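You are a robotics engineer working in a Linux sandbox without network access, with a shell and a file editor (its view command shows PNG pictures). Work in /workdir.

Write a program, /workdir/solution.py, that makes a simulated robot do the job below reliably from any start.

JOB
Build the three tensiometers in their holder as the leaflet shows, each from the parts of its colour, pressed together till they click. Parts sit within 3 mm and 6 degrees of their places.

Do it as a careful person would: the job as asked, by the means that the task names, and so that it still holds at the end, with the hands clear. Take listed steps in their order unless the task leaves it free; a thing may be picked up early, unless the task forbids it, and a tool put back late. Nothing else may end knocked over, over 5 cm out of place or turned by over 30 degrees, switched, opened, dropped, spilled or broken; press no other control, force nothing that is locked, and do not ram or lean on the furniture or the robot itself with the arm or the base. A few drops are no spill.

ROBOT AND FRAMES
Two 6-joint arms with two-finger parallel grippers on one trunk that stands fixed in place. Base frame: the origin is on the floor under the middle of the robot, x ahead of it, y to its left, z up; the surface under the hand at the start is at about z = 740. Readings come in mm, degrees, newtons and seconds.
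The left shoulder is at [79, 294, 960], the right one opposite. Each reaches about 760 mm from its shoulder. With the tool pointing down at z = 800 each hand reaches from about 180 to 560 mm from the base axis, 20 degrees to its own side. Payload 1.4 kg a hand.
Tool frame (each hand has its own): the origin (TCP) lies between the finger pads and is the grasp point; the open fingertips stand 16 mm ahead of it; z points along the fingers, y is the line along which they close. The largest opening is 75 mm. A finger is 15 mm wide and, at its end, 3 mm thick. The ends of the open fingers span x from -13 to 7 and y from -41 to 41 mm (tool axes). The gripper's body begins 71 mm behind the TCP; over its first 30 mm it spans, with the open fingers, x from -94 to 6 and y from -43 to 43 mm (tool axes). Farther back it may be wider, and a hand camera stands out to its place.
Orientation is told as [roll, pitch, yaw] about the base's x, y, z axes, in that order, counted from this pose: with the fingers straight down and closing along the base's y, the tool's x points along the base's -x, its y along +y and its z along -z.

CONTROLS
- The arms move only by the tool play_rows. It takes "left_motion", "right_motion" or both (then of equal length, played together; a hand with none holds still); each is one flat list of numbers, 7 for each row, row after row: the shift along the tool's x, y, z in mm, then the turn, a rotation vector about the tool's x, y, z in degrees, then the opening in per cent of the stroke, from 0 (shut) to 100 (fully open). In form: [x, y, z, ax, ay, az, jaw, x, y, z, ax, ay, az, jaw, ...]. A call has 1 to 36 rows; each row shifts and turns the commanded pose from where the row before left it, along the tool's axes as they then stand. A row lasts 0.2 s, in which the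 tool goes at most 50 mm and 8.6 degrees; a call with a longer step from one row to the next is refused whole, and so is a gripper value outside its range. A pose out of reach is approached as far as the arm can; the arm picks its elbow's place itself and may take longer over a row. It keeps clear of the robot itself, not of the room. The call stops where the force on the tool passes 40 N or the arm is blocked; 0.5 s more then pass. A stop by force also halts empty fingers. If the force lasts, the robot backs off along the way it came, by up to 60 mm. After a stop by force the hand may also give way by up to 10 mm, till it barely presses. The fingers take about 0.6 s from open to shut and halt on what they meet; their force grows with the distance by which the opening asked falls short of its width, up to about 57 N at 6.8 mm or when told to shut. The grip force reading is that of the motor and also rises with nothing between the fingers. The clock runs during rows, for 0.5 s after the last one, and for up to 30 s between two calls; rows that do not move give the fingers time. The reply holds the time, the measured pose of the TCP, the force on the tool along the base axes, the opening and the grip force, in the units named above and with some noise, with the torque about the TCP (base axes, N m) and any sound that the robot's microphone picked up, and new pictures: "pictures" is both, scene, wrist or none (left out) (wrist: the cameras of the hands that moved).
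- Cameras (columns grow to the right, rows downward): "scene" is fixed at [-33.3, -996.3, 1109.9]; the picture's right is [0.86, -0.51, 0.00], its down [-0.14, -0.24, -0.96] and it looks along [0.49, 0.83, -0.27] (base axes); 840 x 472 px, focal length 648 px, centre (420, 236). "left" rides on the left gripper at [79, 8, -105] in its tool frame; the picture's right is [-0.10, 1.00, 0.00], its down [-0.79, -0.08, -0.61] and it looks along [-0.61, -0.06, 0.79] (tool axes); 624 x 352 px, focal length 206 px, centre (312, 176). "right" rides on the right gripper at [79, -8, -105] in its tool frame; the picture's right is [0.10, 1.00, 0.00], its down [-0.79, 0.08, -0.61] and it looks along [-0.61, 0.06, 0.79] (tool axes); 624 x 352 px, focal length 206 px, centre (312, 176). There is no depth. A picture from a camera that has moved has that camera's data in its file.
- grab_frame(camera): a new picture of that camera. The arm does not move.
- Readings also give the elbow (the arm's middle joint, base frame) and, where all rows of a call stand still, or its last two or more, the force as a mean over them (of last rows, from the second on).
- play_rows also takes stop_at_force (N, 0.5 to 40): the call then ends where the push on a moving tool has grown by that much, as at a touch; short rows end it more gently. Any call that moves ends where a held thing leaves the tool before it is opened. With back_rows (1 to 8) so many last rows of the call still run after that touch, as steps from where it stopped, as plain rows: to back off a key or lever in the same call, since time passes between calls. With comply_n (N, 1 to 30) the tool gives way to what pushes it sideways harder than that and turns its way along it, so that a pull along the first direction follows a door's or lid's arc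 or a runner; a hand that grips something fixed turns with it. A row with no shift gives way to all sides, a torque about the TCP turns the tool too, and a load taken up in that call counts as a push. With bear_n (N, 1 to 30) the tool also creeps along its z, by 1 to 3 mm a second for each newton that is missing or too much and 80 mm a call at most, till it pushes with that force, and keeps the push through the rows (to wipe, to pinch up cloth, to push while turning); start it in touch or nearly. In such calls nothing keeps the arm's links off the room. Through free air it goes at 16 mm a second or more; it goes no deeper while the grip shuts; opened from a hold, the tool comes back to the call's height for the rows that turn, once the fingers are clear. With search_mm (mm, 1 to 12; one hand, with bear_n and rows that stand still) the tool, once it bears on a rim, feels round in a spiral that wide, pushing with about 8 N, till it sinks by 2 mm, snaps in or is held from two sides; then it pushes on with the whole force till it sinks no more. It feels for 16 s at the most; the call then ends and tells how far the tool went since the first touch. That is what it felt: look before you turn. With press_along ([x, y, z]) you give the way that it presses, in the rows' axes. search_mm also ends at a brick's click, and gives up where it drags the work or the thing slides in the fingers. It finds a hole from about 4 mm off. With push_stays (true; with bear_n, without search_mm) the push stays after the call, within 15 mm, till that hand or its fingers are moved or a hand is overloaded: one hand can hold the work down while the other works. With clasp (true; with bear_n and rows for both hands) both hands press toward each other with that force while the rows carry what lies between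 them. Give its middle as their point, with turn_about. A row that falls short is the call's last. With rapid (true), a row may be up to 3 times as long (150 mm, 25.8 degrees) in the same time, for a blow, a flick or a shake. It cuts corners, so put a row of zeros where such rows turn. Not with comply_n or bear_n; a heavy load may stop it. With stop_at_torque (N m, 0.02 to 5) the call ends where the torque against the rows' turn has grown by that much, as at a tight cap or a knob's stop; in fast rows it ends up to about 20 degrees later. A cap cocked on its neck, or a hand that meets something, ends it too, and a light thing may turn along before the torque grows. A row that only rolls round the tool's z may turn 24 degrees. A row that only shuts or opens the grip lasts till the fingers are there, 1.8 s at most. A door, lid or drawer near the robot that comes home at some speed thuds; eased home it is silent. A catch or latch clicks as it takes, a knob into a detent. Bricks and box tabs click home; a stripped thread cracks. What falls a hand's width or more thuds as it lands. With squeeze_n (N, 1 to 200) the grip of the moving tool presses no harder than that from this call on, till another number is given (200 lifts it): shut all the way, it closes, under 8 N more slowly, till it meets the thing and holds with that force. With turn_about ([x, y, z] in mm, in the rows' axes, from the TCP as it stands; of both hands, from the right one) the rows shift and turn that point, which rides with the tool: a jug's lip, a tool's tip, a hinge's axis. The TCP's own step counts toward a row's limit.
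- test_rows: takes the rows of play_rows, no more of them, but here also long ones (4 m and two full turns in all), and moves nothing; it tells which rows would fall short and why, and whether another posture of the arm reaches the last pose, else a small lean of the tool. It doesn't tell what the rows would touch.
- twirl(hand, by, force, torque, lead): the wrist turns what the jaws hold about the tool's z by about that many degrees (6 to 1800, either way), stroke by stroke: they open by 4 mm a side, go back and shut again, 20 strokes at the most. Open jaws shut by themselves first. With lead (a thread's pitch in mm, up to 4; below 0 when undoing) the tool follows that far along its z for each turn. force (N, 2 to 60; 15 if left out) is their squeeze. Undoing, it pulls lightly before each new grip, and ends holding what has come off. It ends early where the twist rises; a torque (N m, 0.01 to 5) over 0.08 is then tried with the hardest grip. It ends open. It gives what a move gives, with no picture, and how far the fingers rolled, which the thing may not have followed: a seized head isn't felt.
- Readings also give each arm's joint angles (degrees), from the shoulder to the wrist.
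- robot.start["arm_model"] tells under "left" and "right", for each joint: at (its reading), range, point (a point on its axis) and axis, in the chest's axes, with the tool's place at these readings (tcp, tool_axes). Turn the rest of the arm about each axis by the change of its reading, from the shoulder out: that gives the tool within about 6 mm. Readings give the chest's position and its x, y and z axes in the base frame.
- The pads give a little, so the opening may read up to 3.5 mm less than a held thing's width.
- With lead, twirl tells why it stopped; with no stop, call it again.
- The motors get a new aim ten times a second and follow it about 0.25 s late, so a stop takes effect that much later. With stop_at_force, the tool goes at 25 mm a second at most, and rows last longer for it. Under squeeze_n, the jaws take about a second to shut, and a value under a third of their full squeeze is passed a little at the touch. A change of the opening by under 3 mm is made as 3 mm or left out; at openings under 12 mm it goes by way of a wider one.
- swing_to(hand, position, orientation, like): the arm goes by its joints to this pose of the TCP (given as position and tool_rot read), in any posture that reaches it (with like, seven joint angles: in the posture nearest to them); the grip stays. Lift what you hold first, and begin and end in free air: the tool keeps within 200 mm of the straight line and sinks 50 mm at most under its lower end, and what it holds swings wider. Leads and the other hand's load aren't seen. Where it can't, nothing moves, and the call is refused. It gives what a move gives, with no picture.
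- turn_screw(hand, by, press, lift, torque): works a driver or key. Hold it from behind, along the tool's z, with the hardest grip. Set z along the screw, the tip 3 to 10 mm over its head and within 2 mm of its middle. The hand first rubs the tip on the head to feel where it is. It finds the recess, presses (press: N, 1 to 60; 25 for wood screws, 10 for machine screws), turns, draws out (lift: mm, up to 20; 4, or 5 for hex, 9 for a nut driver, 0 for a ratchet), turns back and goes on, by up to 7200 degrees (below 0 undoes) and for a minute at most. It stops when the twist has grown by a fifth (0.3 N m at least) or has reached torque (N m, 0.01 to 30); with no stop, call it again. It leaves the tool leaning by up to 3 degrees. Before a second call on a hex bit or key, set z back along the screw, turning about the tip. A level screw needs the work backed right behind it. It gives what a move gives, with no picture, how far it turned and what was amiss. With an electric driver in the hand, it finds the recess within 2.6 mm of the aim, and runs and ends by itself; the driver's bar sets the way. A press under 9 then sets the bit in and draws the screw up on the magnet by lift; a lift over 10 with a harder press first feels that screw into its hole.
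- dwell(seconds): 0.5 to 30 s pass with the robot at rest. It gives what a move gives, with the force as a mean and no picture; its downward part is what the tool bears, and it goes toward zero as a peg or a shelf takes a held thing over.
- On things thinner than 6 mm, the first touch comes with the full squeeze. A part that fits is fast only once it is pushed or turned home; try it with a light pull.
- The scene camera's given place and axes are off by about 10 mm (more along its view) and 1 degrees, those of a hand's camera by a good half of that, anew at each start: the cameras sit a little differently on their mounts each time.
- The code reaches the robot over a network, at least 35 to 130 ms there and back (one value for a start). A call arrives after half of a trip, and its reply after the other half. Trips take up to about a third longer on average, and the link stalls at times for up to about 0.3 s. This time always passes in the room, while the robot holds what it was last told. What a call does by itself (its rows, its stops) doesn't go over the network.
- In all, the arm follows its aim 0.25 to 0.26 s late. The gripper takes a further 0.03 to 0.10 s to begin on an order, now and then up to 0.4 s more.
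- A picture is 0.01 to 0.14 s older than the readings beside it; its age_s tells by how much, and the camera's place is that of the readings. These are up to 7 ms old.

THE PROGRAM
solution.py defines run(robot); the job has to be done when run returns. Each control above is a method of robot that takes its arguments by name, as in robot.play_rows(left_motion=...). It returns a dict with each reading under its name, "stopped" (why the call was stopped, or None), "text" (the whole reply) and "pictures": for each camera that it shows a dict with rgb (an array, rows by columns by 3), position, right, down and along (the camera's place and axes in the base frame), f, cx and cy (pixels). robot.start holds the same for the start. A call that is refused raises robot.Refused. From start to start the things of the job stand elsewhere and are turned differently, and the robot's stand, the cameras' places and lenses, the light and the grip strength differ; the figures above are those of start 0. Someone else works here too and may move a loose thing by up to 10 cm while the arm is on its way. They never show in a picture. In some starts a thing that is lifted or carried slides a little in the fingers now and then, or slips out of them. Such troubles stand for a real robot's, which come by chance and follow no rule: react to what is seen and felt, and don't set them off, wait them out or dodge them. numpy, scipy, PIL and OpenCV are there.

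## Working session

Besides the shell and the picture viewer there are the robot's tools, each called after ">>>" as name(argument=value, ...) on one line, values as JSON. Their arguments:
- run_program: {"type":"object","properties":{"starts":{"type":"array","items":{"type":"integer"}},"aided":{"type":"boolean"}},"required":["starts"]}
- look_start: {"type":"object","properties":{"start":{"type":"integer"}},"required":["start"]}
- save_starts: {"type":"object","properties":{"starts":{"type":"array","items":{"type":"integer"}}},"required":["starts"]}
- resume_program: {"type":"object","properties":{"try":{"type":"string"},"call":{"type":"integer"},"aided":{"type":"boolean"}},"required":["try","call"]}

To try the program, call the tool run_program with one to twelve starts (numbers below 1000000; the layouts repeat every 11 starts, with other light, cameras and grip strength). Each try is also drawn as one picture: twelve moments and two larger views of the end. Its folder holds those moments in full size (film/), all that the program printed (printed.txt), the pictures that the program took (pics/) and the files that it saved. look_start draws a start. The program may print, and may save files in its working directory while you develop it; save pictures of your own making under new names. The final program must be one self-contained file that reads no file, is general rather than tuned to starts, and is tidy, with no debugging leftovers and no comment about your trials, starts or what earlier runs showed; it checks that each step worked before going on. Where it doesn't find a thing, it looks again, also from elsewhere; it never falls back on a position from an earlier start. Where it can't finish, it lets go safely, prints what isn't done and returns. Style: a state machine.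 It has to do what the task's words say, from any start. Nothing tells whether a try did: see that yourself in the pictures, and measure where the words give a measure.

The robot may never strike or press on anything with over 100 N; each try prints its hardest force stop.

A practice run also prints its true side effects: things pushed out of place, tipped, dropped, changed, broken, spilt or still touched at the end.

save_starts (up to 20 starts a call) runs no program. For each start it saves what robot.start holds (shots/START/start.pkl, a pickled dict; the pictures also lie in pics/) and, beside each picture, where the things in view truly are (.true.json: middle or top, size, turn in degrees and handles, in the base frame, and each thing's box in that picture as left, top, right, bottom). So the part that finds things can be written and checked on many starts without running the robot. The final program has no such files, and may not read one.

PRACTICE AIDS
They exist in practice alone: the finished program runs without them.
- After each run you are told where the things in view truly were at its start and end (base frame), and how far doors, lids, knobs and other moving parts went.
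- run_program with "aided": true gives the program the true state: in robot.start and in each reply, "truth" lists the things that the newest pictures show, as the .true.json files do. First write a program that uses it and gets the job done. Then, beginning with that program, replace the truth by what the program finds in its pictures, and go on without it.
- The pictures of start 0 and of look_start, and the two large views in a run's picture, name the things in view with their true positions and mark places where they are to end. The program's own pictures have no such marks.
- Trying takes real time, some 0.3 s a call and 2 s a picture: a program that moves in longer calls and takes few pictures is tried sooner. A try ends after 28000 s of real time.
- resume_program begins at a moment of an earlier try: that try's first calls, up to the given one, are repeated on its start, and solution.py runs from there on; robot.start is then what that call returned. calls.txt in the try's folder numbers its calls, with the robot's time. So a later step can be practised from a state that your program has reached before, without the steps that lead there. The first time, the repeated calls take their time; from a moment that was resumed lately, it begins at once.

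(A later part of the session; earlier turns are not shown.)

>>> run_program(starts=[0,1,2,3,4,5,6,7,8,9,10], aided=true)

```text
start 0: the program ran to its end; ended at 79 s after 40 calls; force stops 0; side effects: none; picture: runs/015_start0/film.png
truly, at the start (base frame, mm): ceramic cup middle [363.0, 219.0, 778.0], turned -122.0 degrees; drip collar middle [601.0, 85.0, 746.0], turned -52.0 degrees; ceramic cup middle [307.0, -184.0, 778.0], turned 151.0 degrees; drip collar middle [587.0, -34.0, 746.0], turned 60.0 degrees; ceramic cup middle [432.0, 0.0, 778.0], turned -153.0 degrees; drip collar middle [599.0, -125.0, 746.0], turned -23.0 degrees; shaft middle [395.0, 75.0, 751.0], turned 113.0 degrees; sight tube middle [509.0, -596.0, 753.0], turned -67.0 degrees; vacuum gauge middle [613.0, -453.0, 769.0], turned 40.0 degrees; shaft middle [505.0, 205.0, 807.0], turned -90.0 degrees; sight tube middle [423.0, -154.0, 753.0], turned 43.0 degrees; vacuum gauge middle [341.0, -510.0, 757.0], turned 70.0 degrees; shaft middle [505.0, 287.0, 827.0], turned -90.0 degrees; sight tube middle [334.0, -304.0, 753.0], turned -86.0 degrees; vacuum gauge middle [413.0, -230.0, 757.0], turned -9.0 degrees; cup rack middle [460.0, 205.0, 757.0], turned -90.0 degrees
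truly, at the end (base frame, mm): ceramic cup middle [363.0, 219.0, 778.0], turned -122.0 degrees; drip collar middle [601.0, 85.0, 746.0], turned -52.0 degrees; ceramic cup middle [307.0, -184.0, 778.0], turned 151.0 degrees; drip collar middle [587.0, -34.0, 746.0], turned 60.0 degrees; ceramic cup middle [432.0, 0.0, 778.0], turned -153.0 degrees; drip collar middle [599.0, -125.0, 746.0], turned -23.0 degrees; shaft middle [395.0, 75.0, 751.0], turned 113.0 degrees; sight tube middle [509.0, -596.0, 753.0], turned -67.0 degrees; vacuum gauge middle [613.0, -453.0, 769.0], turned 40.0 degrees; shaft middle [505.0, 205.0, 807.0], turned -90.0 degrees; sight tube middle [423.0, -154.0, 753.0], turned 43.0 degrees; vacuum gauge middle [341.0, -510.0, 757.0], turned 70.0 degrees; shaft middle [505.0, 287.0, 827.0], turned -90.0 degrees; sight tube middle [334.0, -304.0, 753.0], turned -86.0 degrees; vacuum gauge middle [413.0, -230.0, 757.0], turned -9.0 degrees; cup rack middle [460.0, 205.0, 757.0], turned -90.0 degrees

start 1: the program ran to its end; ended at 81 s after 40 calls; force stops 0; side effects: none; picture: runs/015_start1/film.png
truly, at the start (base frame, mm): ceramic cup middle [487.0, 44.0, 778.0], turned 62.0 degrees; drip collar middle [301.0, 23.0, 746.0], turned 11.0 degrees; ceramic cup middle [550.0, 353.0, 778.0], turned -140.0 degrees; drip collar middle [578.0, -290.0, 746.0], turned -93.0 degrees; ceramic cup middle [335.0, 32.0, 778.0], turned 125.0 degrees; drip collar middle [393.0, -143.0, 746.0], turned -31.0 degrees; shaft middle [444.0, -136.0, 751.0], turned -173.0 degrees; sight tube middle [575.0, -485.0, 753.0], turned 102.0 degrees; vacuum gauge middle [357.0, -571.0, 757.0], turned -76.0 degrees; shaft middle [535.0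, 193.0, 807.0], turned -97.0 degrees; sight tube middle [410.0, -246.0, 753.0], turned 31.0 degrees; vacuum gauge middle [569.0, -197.0, 757.0], turned 155.0 degrees; shaft middle [545.0, 274.0, 827.0], turned -97.0 degrees; sight tube middle [358.0, -364.0, 753.0], turned -112.0 degrees; vacuum gauge middle [283.0, -340.0, 757.0], turned -113.0 degrees; cup rack middle [491.0, 199.0, 757.0], turned -97.0 degrees
truly, at the end (base frame, mm): ceramic cup middle [487.0, 44.0, 778.0], turned 62.0 degrees; drip collar middle [301.0, 23.0, 746.0], turned 11.0 degrees; ceramic cup middle [550.0, 353.0, 778.0], turned -140.0 degrees; drip collar middle [578.0, -290.0, 746.0], turned -93.0 degrees; ceramic cup middle [335.0, 32.0, 778.0], turned 125.0 degrees; drip collar middle [393.0, -143.0, 746.0], turned -31.0 degrees; shaft middle [444.0, -136.0, 751.0], turned -173.0 degrees; sight tube middle [575.0, -485.0, 753.0], turned 102.0 degrees; vacuum gauge middle [357.0, -571.0, 757.0], turned -76.0 degrees; shaft middle [535.0, 193.0, 807.0], turned -97.0 degrees; sight tube middle [410.0, -246.0, 753.0], turned 31.0 degrees; vacuum gauge middle [569.0, -197.0, 757.0], turned 155.0 degrees; shaft middle [545.0, 274.0, 827.0], turned -97.0 degrees; sight tube middle [358.0, -364.0, 753.0], turned -112.0 degrees; vacuum gauge middle [283.0, -340.0, 757.0], turned -113.0 degrees; cup rack middle [491.0, 199.0, 757.0], turned -97.0 degrees

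start 2: the program ran to its end; ended at 80 s after 40 calls; force stops 0; side effects: none; picture: runs/015_start2/film.png
truly, at the start (base frame, mm): ceramic cup middle [345.0, -113.0, 752.0], turned -173.0 degrees; drip collar middle [362.0, -171.0, 746.0], turned -73.0 degrees; ceramic cup middle [375.0, -308.0, 752.0], turned -50.0 degrees; drip collar middle [371.0, 48.0, 746.0], turned 51.0 degrees; ceramic cup middle [375.0, -71.0, 778.0], turned 78.0 degrees; drip collar middle [390.0, -398.0, 746.0], turned 135.0 degrees; shaft middle [490.0, -197.0, 751.0], turned -131.0 degrees; sight tube middle [683.0, -318.0, 753.0], turned 175.0 degrees; vacuum gauge middle [440.0, -284.0, 757.0], turned -142.0 degrees; shaft middle [591.0, 81.0, 807.0], turned -115.0 degrees; sight tube middle [636.0, -245.0, 753.0], turned 30.0 degrees; vacuum gauge middle [496.0, -586.0, 769.0], turned -31.0 degrees; shaft middle [625.0, 156.0, 827.0], turned -115.0 degrees; sight tube middle [427.0, -401.0, 753.0], turned -172.0 degrees; vacuum gauge middle [512.0, -362.0, 760.0], turned -33.0 degrees; cup rack middle [550.0, 100.0, 757.0], turned -115.0 degrees
truly, at the end (base frame, mm): ceramic cup middle [345.0, -113.0, 752.0], turned -173.0 degrees; drip collar middle [362.0, -171.0, 746.0], turned -73.0 degrees; ceramic cup middle [375.0, -308.0, 752.0], turned -50.0 degrees; drip collar middle [371.0, 48.0, 746.0], turned 51.0 degrees; ceramic cup middle [375.0, -71.0, 778.0], turned 78.0 degrees; drip collar middle [390.0, -398.0, 746.0], turned 135.0 degrees; shaft middle [490.0, -197.0, 751.0], turned -131.0 degrees; sight tube middle [683.0, -318.0, 753.0], turned 175.0 degrees; vacuum gauge middle [440.0, -284.0, 757.0], turned -142.0 degrees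; shaft middle [591.0, 81.0, 807.0], turned -115.0 degrees; sight tube middle [636.0, -245.0, 753.0], turned 30.0 degrees; vacuum gauge middle [496.0, -586.0, 769.0], turned -31.0 degrees; shaft middle [625.0, 156.0, 827.0], turned -115.0 degrees; sight tube middle [427.0, -401.0, 753.0], turned -172.0 degrees; vacuum gauge middle [512.0, -362.0, 760.0], turned -33.0 degrees; cup rack middle [550.0, 100.0, 757.0], turned -115.0 degrees

start 3: the program ran to its end; ended at 79 s after 40 calls; force stops 0; side effects: none; picture: runs/015_start3/film.png
truly, at the start (base frame, mm): ceramic cup middle [345.0, 353.0, 778.0], turned 119.0 degrees; drip collar middle [324.0, 111.0, 746.0], turned -93.0 degrees; ceramic cup middle [484.0, 236.0, 790.0], turned 36.0 degrees; drip collar middle [364.0, -73.0, 746.0], turned -48.0 degrees; ceramic cup middle [473.0, -153.0, 790.0], turned -166.0 degrees; drip collar middle [410.0, -274.0, 746.0], turned 68.0 degrees; shaft middle [423.0, -23.0, 751.0], turned 155.0 degrees; sight tube middle [314.0, -366.0, 753.0], turned -142.0 degrees; vacuum gauge middle [352.0, -170.0, 757.0], turned 142.0 degrees; shaft middle [536.0, 251.0, 807.0], turned -87.0 degrees; sight tube middle [302.0, -442.0, 753.0], turned -150.0 degrees; vacuum gauge middle [572.0, -344.0, 757.0], turned -161.0 degrees; shaft middle [531.0, 333.0, 827.0], turned -87.0 degrees; sight tube middle [593.0, -193.0, 753.0], turned 101.0 degrees; vacuum gauge middle [437.0, -406.0, 769.0], turned 143.0 degrees; cup rack middle [491.0, 249.0, 757.0], turned -87.0 degrees
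truly, at the end (base frame, mm): ceramic cup middle [345.0, 353.0, 778.0], turned 119.0 degrees; drip collar middle [324.0, 111.0, 746.0], turned -93.0 degrees; ceramic cup middle [484.0, 236.0, 790.0], turned 36.0 degrees; drip collar middle [364.0, -73.0, 746.0], turned -48.0 degrees; ceramic cup middle [473.0, -153.0, 790.0], turned -166.0 degrees; drip collar middle [410.0, -274.0, 746.0], turned 68.0 degrees; shaft middle [423.0, -23.0, 751.0], turned 155.0 degrees; sight tube middle [314.0, -366.0, 753.0], turned -142.0 degrees; vacuum gauge middle [352.0, -170.0, 757.0], turned 142.0 degrees; shaft middle [536.0, 251.0, 807.0], turned -87.0 degrees; sight tube middle [302.0, -442.0, 753.0], turned -150.0 degrees; vacuum gauge middle [572.0, -344.0, 757.0], turned -161.0 degrees; shaft middle [531.0, 333.0, 827.0], turned -87.0 degrees; sight tube middle [593.0, -193.0, 753.0], turned 101.0 degrees; vacuum gauge middle [437.0, -406.0, 769.0], turned 143.0 degrees; cup rack middle [491.0, 249.0, 757.0], turned -87.0 degrees

start 4: the program ran to its end; ended at 80 s after 40 calls; force stops 0; side effects: none; picture: runs/015_start4/film.png
truly, at the start (base frame, mm): ceramic cup middle [308.0, 229.0, 778.0], turned 3.0 degrees; drip collar middle [403.0, -103.0, 746.0], turned -21.0 degrees; ceramic cup middle [498.0, 54.0, 790.0], turned 87.0 degrees; drip collar middle [614.0, -102.0, 746.0], turned 172.0 degrees; ceramic cup middle [467.0, 349.0, 778.0], turned -99.0 degrees; drip collar middle [416.0, -37.0, 746.0], turned -7.0 degrees; shaft middle [367.0, 151.0, 751.0], turned 153.0 degrees; sight tube middle [564.0, -308.0, 753.0], turned 13.0 degrees; vacuum gauge middle [284.0, -221.0, 757.0], turned 45.0 degrees; shaft middle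 [499.0, 170.0, 807.0], turned -82.0 degrees; sight tube middle [563.0, -473.0, 753.0], turned -60.0 degrees; vacuum gauge middle [373.0, -430.0, 769.0], turned -179.0 degrees; shaft middle [487.0, 251.0, 827.0], turned -82.0 degrees; sight tube middle [491.0, -459.0, 753.0], turned 85.0 degrees; vacuum gauge middle [365.0, -260.0, 757.0], turned 6.0 degrees; cup rack middle [454.0, 163.0, 757.0], turned -82.0 degrees
truly, at the end (base frame, mm): ceramic cup middle [308.0, 229.0, 778.0], turned 3.0 degrees; drip collar middle [403.0, -103.0, 746.0], turned -21.0 degrees; ceramic cup middle [498.0, 54.0, 790.0], turned 87.0 degrees; drip collar middle [614.0, -102.0, 746.0], turned 172.0 degrees; ceramic cup middle [467.0, 349.0, 778.0], turned -99.0 degrees; drip collar middle [416.0, -37.0, 746.0], turned -7.0 degrees; shaft middle [367.0, 151.0, 751.0], turned 153.0 degrees; sight tube middle [564.0, -308.0, 753.0], turned 13.0 degrees; vacuum gauge middle [284.0, -221.0, 757.0], turned 45.0 degrees; shaft middle [499.0, 170.0, 807.0], turned -82.0 degrees; sight tube middle [563.0, -473.0, 753.0], turned -60.0 degrees; vacuum gauge middle [373.0, -430.0, 769.0], turned -179.0 degrees; shaft middle [487.0, 251.0, 827.0], turned -82.0 degrees; sight tube middle [491.0, -459.0, 753.0], turned 85.0 degrees; vacuum gauge middle [365.0, -260.0, 757.0], turned 6.0 degrees; peg board middle [390.0, -450.0, 750.0], turned -107.0 degrees

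start 5: the program ran to its end; ended at 79 s after 40 calls; force stops 0; side effects: none; picture: runs/015_start5/film.png
truly, at the start (base frame, mm): ceramic cup middle [565.0, 130.0, 778.0], turned -130.0 degrees; drip collar middle [312.0, -115.0, 746.0], turned 20.0 degrees; ceramic cup middle [473.0, 79.0, 778.0], turned 175.0 degrees; drip collar middle [389.0, -56.0, 746.0], turned -132.0 degrees; ceramic cup middle [351.0, 306.0, 778.0], turned -35.0 degrees; drip collar middle [407.0, 47.0, 746.0], turned 109.0 degrees; shaft middle [460.0, 372.0, 751.0], turned 48.0 degrees; sight tube middle [356.0, -563.0, 753.0], turned 46.0 degrees; vacuum gauge middle [343.0, -494.0, 757.0], turned 100.0 degrees; shaft middle [505.0, 205.0, 807.0], turned -90.0 degrees; sight tube middle [357.0, -79.0, 753.0], turned 4.0 degrees; vacuum gauge middle [413.0, -401.0, 769.0], turned 53.0 degrees; shaft middle [505.0, 287.0, 827.0], turned -90.0 degrees; sight tube middle [340.0, -325.0, 753.0], turned -152.0 degrees; vacuum gauge middle [573.0, -332.0, 757.0], turned -133.0 degrees; cup rack middle [460.0, 205.0, 757.0], turned -90.0 degrees
truly, at the end (base frame, mm): ceramic cup middle [565.0, 130.0, 778.0], turned -130.0 degrees; drip collar middle [312.0, -115.0, 746.0], turned 20.0 degrees; ceramic cup middle [473.0, 79.0, 778.0], turned 175.0 degrees; drip collar middle [389.0, -56.0, 746.0], turned -132.0 degrees; ceramic cup middle [351.0, 306.0, 778.0], turned -35.0 degrees; drip collar middle [407.0, 47.0, 746.0], turned 109.0 degrees; shaft middle [460.0, 372.0, 751.0], turned 48.0 degrees; sight tube middle [356.0, -563.0, 753.0], turned 46.0 degrees; vacuum gauge middle [343.0, -494.0, 757.0], turned 100.0 degrees; shaft middle [505.0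, 205.0, 807.0], turned -90.0 degrees; sight tube middle [357.0, -79.0, 753.0], turned 4.0 degrees; vacuum gauge middle [413.0, -401.0, 769.0], turned 53.0 degrees; shaft middle [505.0, 287.0, 827.0], turned -90.0 degrees; sight tube middle [340.0, -325.0, 753.0], turned -152.0 degrees; vacuum gauge middle [573.0, -332.0, 757.0], turned -133.0 degrees; cup rack middle [460.0, 205.0, 757.0], turned -90.0 degrees

start 6: the program ran to its end; ended at 82 s after 40 calls; force stops 0; side effects: none; picture: runs/015_start6/film.png
truly, at the start (base frame, mm): ceramic cup middle [393.0, 241.0, 778.0], turned 160.0 degrees; drip collar middle [436.0, -363.0, 746.0], turned 142.0 degrees; ceramic cup middle [429.0, -120.0, 752.0], turned 109.0 degrees; drip collar middle [374.0, 51.0, 746.0], turned -5.0 degrees; ceramic cup middle [361.0, 161.0, 778.0], turned -146.0 degrees; drip collar middle [361.0, -143.0, 746.0], turned 152.0 degrees; shaft middle [422.0, -72.0, 751.0], turned -47.0 degrees; sight tube middle [450.0, -559.0, 765.0], turned 2.0 degrees; vacuum gauge middle [470.0, -265.0, 757.0], turned 134.0 degrees; shaft middle [623.0, 62.0, 807.0], turned -106.0 degrees; sight tube middle [493.0, -707.0, 753.0], turned 34.0 degrees; vacuum gauge middle [654.0, -329.0, 757.0], turned 130.0 degrees; shaft middle [646.0, 141.0, 827.0], turned -106.0 degrees; sight tube middle [423.0, -499.0, 759.0], turned -169.0 degrees; vacuum gauge middle [649.0, -184.0, 757.0], turned -114.0 degrees; cup rack middle [580.0, 74.0, 757.0], turned -106.0 degrees
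truly, at the end (base frame, mm): ceramic cup middle [393.0, 241.0, 778.0], turned 160.0 degrees; drip collar middle [436.0, -363.0, 746.0], turned 142.0 degrees; ceramic cup middle [429.0, -120.0, 752.0], turned 109.0 degrees; drip collar middle [374.0, 51.0, 746.0], turned -5.0 degrees; ceramic cup middle [361.0, 161.0, 778.0], turned -146.0 degrees; drip collar middle [361.0, -143.0, 746.0], turned 152.0 degrees; shaft middle [422.0, -72.0, 751.0], turned -47.0 degrees; sight tube middle [450.0, -559.0, 765.0], turned 2.0 degrees; vacuum gauge middle [470.0, -265.0, 757.0], turned 134.0 degrees; shaft middle [623.0, 62.0, 807.0], turned -106.0 degrees; sight tube middle [493.0, -707.0, 753.0], turned 34.0 degrees; vacuum gauge middle [654.0, -329.0, 757.0], turned 130.0 degrees; shaft middle [646.0, 141.0, 827.0], turned -106.0 degrees; sight tube middle [423.0, -499.0, 759.0], turned -169.0 degrees; vacuum gauge middle [649.0, -184.0, 757.0], turned -114.0 degrees; peg board middle [503.0, -535.0, 750.0], turned -90.0 degrees

start 7: the program ran to its end; ended at 79 s after 40 calls; force stops 0; side effects: none; picture: runs/015_start7/film.png
truly, at the start (base frame, mm): ceramic cup middle [480.0, 313.0, 790.0], turned 64.0 degrees; drip collar middle [330.0, -49.0, 746.0], turned 106.0 degrees; ceramic cup middle [287.0, 114.0, 778.0], turned -51.0 degrees; drip collar middle [425.0, -59.0, 746.0], turned 167.0 degrees; ceramic cup middle [493.0, 457.0, 752.0], turned 174.0 degrees; drip collar middle [591.0, 17.0, 746.0], turned -69.0 degrees; shaft middle [598.0, 91.0, 751.0], turned -95.0 degrees; sight tube middle [563.0, -247.0, 753.0], turned -107.0 degrees; vacuum gauge middle [311.0, -423.0, 757.0], turned -126.0 degrees; shaft middle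 [519.0, 276.0, 807.0], turned -101.0 degrees; sight tube middle [351.0, -117.0, 753.0], turned 117.0 degrees; vacuum gauge middle [450.0, -240.0, 760.0], turned 176.0 degrees; shaft middle [534.0, 357.0, 827.0], turned -101.0 degrees; sight tube middle [516.0, -385.0, 765.0], turned -52.0 degrees; vacuum gauge middle [339.0, -321.0, 757.0], turned -95.0 degrees; peg board middle [460.0, -375.0, 750.0], turned -90.0 degrees
truly, at the end (base frame, mm): ceramic cup middle [480.0, 313.0, 790.0], turned 64.0 degrees; drip collar middle [330.0, -49.0, 746.0], turned 106.0 degrees; ceramic cup middle [287.0, 114.0, 778.0], turned -51.0 degrees; drip collar middle [425.0, -59.0, 746.0], turned 167.0 degrees; ceramic cup middle [493.0, 457.0, 752.0], turned 174.0 degrees; drip collar middle [591.0, 17.0, 746.0], turned -69.0 degrees; shaft middle [598.0, 91.0, 751.0], turned -95.0 degrees; sight tube middle [563.0, -247.0, 753.0], turned -107.0 degrees; vacuum gauge middle [311.0, -423.0, 757.0], turned -126.0 degrees; shaft middle [519.0, 276.0, 807.0], turned -101.0 degrees; sight tube middle [351.0, -117.0, 753.0], turned 117.0 degrees; vacuum gauge middle [450.0, -240.0, 760.0], turned 176.0 degrees; shaft middle [534.0, 357.0, 827.0], turned -101.0 degrees; sight tube middle [516.0, -385.0, 765.0], turned -52.0 degrees; vacuum gauge middle [339.0, -321.0, 757.0], turned -95.0 degrees; cup rack middle [475.0, 285.0, 757.0], turned -101.0 degrees

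start 8: the program ran to its end; ended at 81 s after 40 calls; force stops 0; side effects: none; picture: runs/015_start8/film.png
truly, at the start (base frame, mm): ceramic cup middle [386.0, 68.0, 778.0], turned 76.0 degrees; drip collar middle [342.0, 133.0, 746.0], turned 35.0 degrees; ceramic cup middle [588.0, 37.0, 778.0], turned 5.0 degrees; drip collar middle [598.0, -57.0, 746.0], turned 48.0 degrees; ceramic cup middle [462.0, 334.0, 778.0], turned 172.0 degrees; drip collar middle [640.0, -379.0, 746.0], turned 79.0 degrees; shaft middle [525.0, 389.0, 751.0], turned 34.0 degrees; sight tube middle [263.0, -445.0, 753.0], turned -165.0 degrees; vacuum gauge middle [592.0, -295.0, 757.0], turned -83.0 degrees; shaft middle [633.0, 278.0, 807.0], turned -62.0 degrees; sight tube middle [339.0, -506.0, 753.0], turned 168.0 degrees; vacuum gauge middle [450.0, -418.0, 769.0], turned -168.0 degrees; shaft middle [595.0, 351.0, 827.0], turned -62.0 degrees; sight tube middle [344.0, -556.0, 753.0], turned -96.0 degrees; vacuum gauge middle [394.0, -106.0, 757.0], turned -87.0 degrees; peg board middle [460.0, -425.0, 750.0], turned -90.0 degrees
truly, at the end (base frame, mm): ceramic cup middle [386.0, 68.0, 778.0], turned 76.0 degrees; drip collar middle [342.0, 133.0, 746.0], turned 35.0 degrees; ceramic cup middle [588.0, 37.0, 778.0], turned 5.0 degrees; drip collar middle [598.0, -57.0, 746.0], turned 48.0 degrees; ceramic cup middle [462.0, 334.0, 778.0], turned 172.0 degrees; drip collar middle [640.0, -379.0, 746.0], turned 79.0 degrees; shaft middle [525.0, 389.0, 751.0], turned 34.0 degrees; sight tube middle [263.0, -445.0, 753.0], turned -165.0 degrees; vacuum gauge middle [592.0, -295.0, 757.0], turned -83.0 degrees; shaft middle [633.0, 278.0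, 807.0], turned -62.0 degrees; sight tube middle [339.0, -506.0, 753.0], turned 168.0 degrees; vacuum gauge middle [450.0, -418.0, 769.0], turned -168.0 degrees; shaft middle [595.0, 351.0, 827.0], turned -62.0 degrees; sight tube middle [344.0, -556.0, 753.0], turned -96.0 degrees; vacuum gauge middle [394.0, -106.0, 757.0], turned -87.0 degrees; peg board middle [460.0, -425.0, 750.0], turned -90.0 degrees

start 9: the program ran to its end; ended at 80 s after 40 calls; force stops 0; side effects: none; picture: runs/015_start9/film.png
truly, at the start (base frame, mm): ceramic cup middle [580.0, 71.0, 778.0], turned -75.0 degrees; drip collar middle [302.0, -256.0, 746.0], turned -1.0 degrees; ceramic cup middle [278.0, 44.0, 778.0], turned 129.0 degrees; drip collar middle [293.0, -353.0, 746.0], turned -115.0 degrees; ceramic cup middle [570.0, 212.0, 778.0], turned -163.0 degrees; drip collar middle [315.0, -40.0, 746.0], turned -49.0 degrees; shaft middle [282.0, -173.0, 751.0], turned 122.0 degrees; sight tube middle [427.0, -239.0, 753.0], turned -2.0 degrees; vacuum gauge middle [348.0, -562.0, 757.0], turned 103.0 degrees; shaft middle [453.0, 143.0, 807.0], turned -106.0 degrees; sight tube middle [381.0, -211.0, 753.0], turned -110.0 degrees; vacuum gauge middle [519.0, -629.0, 757.0], turned -170.0 degrees; shaft middle [476.0, 221.0, 827.0], turned -106.0 degrees; sight tube middle [340.0, -424.0, 753.0], turned -28.0 degrees; vacuum gauge middle [433.0, -309.0, 757.0], turned 65.0 degrees; cup rack middle [410.0, 155.0, 757.0], turned -106.0 degrees
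truly, at the end (base frame, mm): ceramic cup middle [580.0, 71.0, 778.0], turned -75.0 degrees; drip collar middle [302.0, -256.0, 746.0], turned -1.0 degrees; ceramic cup middle [278.0, 44.0, 778.0], turned 129.0 degrees; drip collar middle [293.0, -353.0, 746.0], turned -115.0 degrees; ceramic cup middle [570.0, 212.0, 778.0], turned -163.0 degrees; drip collar middle [315.0, -40.0, 746.0], turned -49.0 degrees; shaft middle [282.0, -173.0, 751.0], turned 122.0 degrees; sight tube middle [427.0, -239.0, 753.0], turned -2.0 degrees; vacuum gauge middle [348.0, -562.0, 757.0], turned 103.0 degrees; shaft middle [453.0, 143.0, 807.0], turned -106.0 degrees; sight tube middle [381.0, -211.0, 753.0], turned -110.0 degrees; vacuum gauge middle [519.0, -629.0, 757.0], turned -170.0 degrees; shaft middle [476.0, 221.0, 827.0], turned -106.0 degrees; sight tube middle [340.0, -424.0, 753.0], turned -28.0 degrees; vacuum gauge middle [433.0, -309.0, 757.0], turned 65.0 degrees; cup rack middle [410.0, 155.0, 757.0], turned -106.0 degrees

start 10: the program ran to its end; ended at 80 s after 40 calls; force stops 0; side effects: none; picture: runs/015_start10/film.png
truly, at the start (base frame, mm): ceramic cup middle [671.0, 76.0, 778.0], turned 80.0 degrees; drip collar middle [410.0, -185.0, 746.0], turned -134.0 degrees; ceramic cup middle [549.0, -218.0, 752.0], turned 6.0 degrees; drip collar middle [531.0, -160.0, 746.0], turned -90.0 degrees; ceramic cup middle [555.0, 318.0, 778.0], turned 45.0 degrees; drip collar middle [459.0, 12.0, 746.0], turned 11.0 degrees; shaft middle [418.0, 338.0, 751.0], turned -178.0 degrees; sight tube middle [683.0, -485.0, 753.0], turned 145.0 degrees; vacuum gauge middle [389.0, -216.0, 757.0], turned 160.0 degrees; shaft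 middle [525.0, 195.0, 807.0], turned -102.0 degrees; sight tube middle [680.0, -357.0, 753.0], turned 90.0 degrees; vacuum gauge middle [457.0, -487.0, 757.0], turned 64.0 degrees; shaft middle [542.0, 275.0, 827.0], turned -102.0 degrees; sight tube middle [465.0, -259.0, 753.0], turned 134.0 degrees; vacuum gauge middle [411.0, -366.0, 757.0], turned -4.0 degrees; cup rack middle [481.0, 204.0, 757.0], turned -102.0 degrees
truly, at the end (base frame, mm): ceramic cup middle [671.0, 76.0, 778.0], turned 80.0 degrees; drip collar middle [410.0, -185.0, 746.0], turned -134.0 degrees; ceramic cup middle [549.0, -218.0, 752.0], turned 6.0 degrees; drip collar middle [531.0, -160.0, 746.0], turned -90.0 degrees; ceramic cup middle [555.0, 318.0, 778.0], turned 45.0 degrees; drip collar middle [459.0, 12.0, 746.0], turned 11.0 degrees; shaft middle [418.0, 338.0, 751.0], turned -178.0 degrees; sight tube middle [683.0, -485.0, 753.0], turned 145.0 degrees; vacuum gauge middle [389.0, -216.0, 757.0], turned 160.0 degrees; shaft middle [525.0, 195.0, 807.0], turned -102.0 degrees; sight tube middle [680.0, -357.0, 753.0], turned 90.0 degrees; vacuum gauge middle [457.0, -487.0, 757.0], turned 64.0 degrees; shaft middle [542.0, 275.0, 827.0], turned -102.0 degrees; sight tube middle [465.0, -259.0, 753.0], turned 134.0 degrees; vacuum gauge middle [411.0, -366.0, 757.0], turned -4.0 degrees; cup rack middle [481.0, 204.0, 757.0], turned -102.0 degrees
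```

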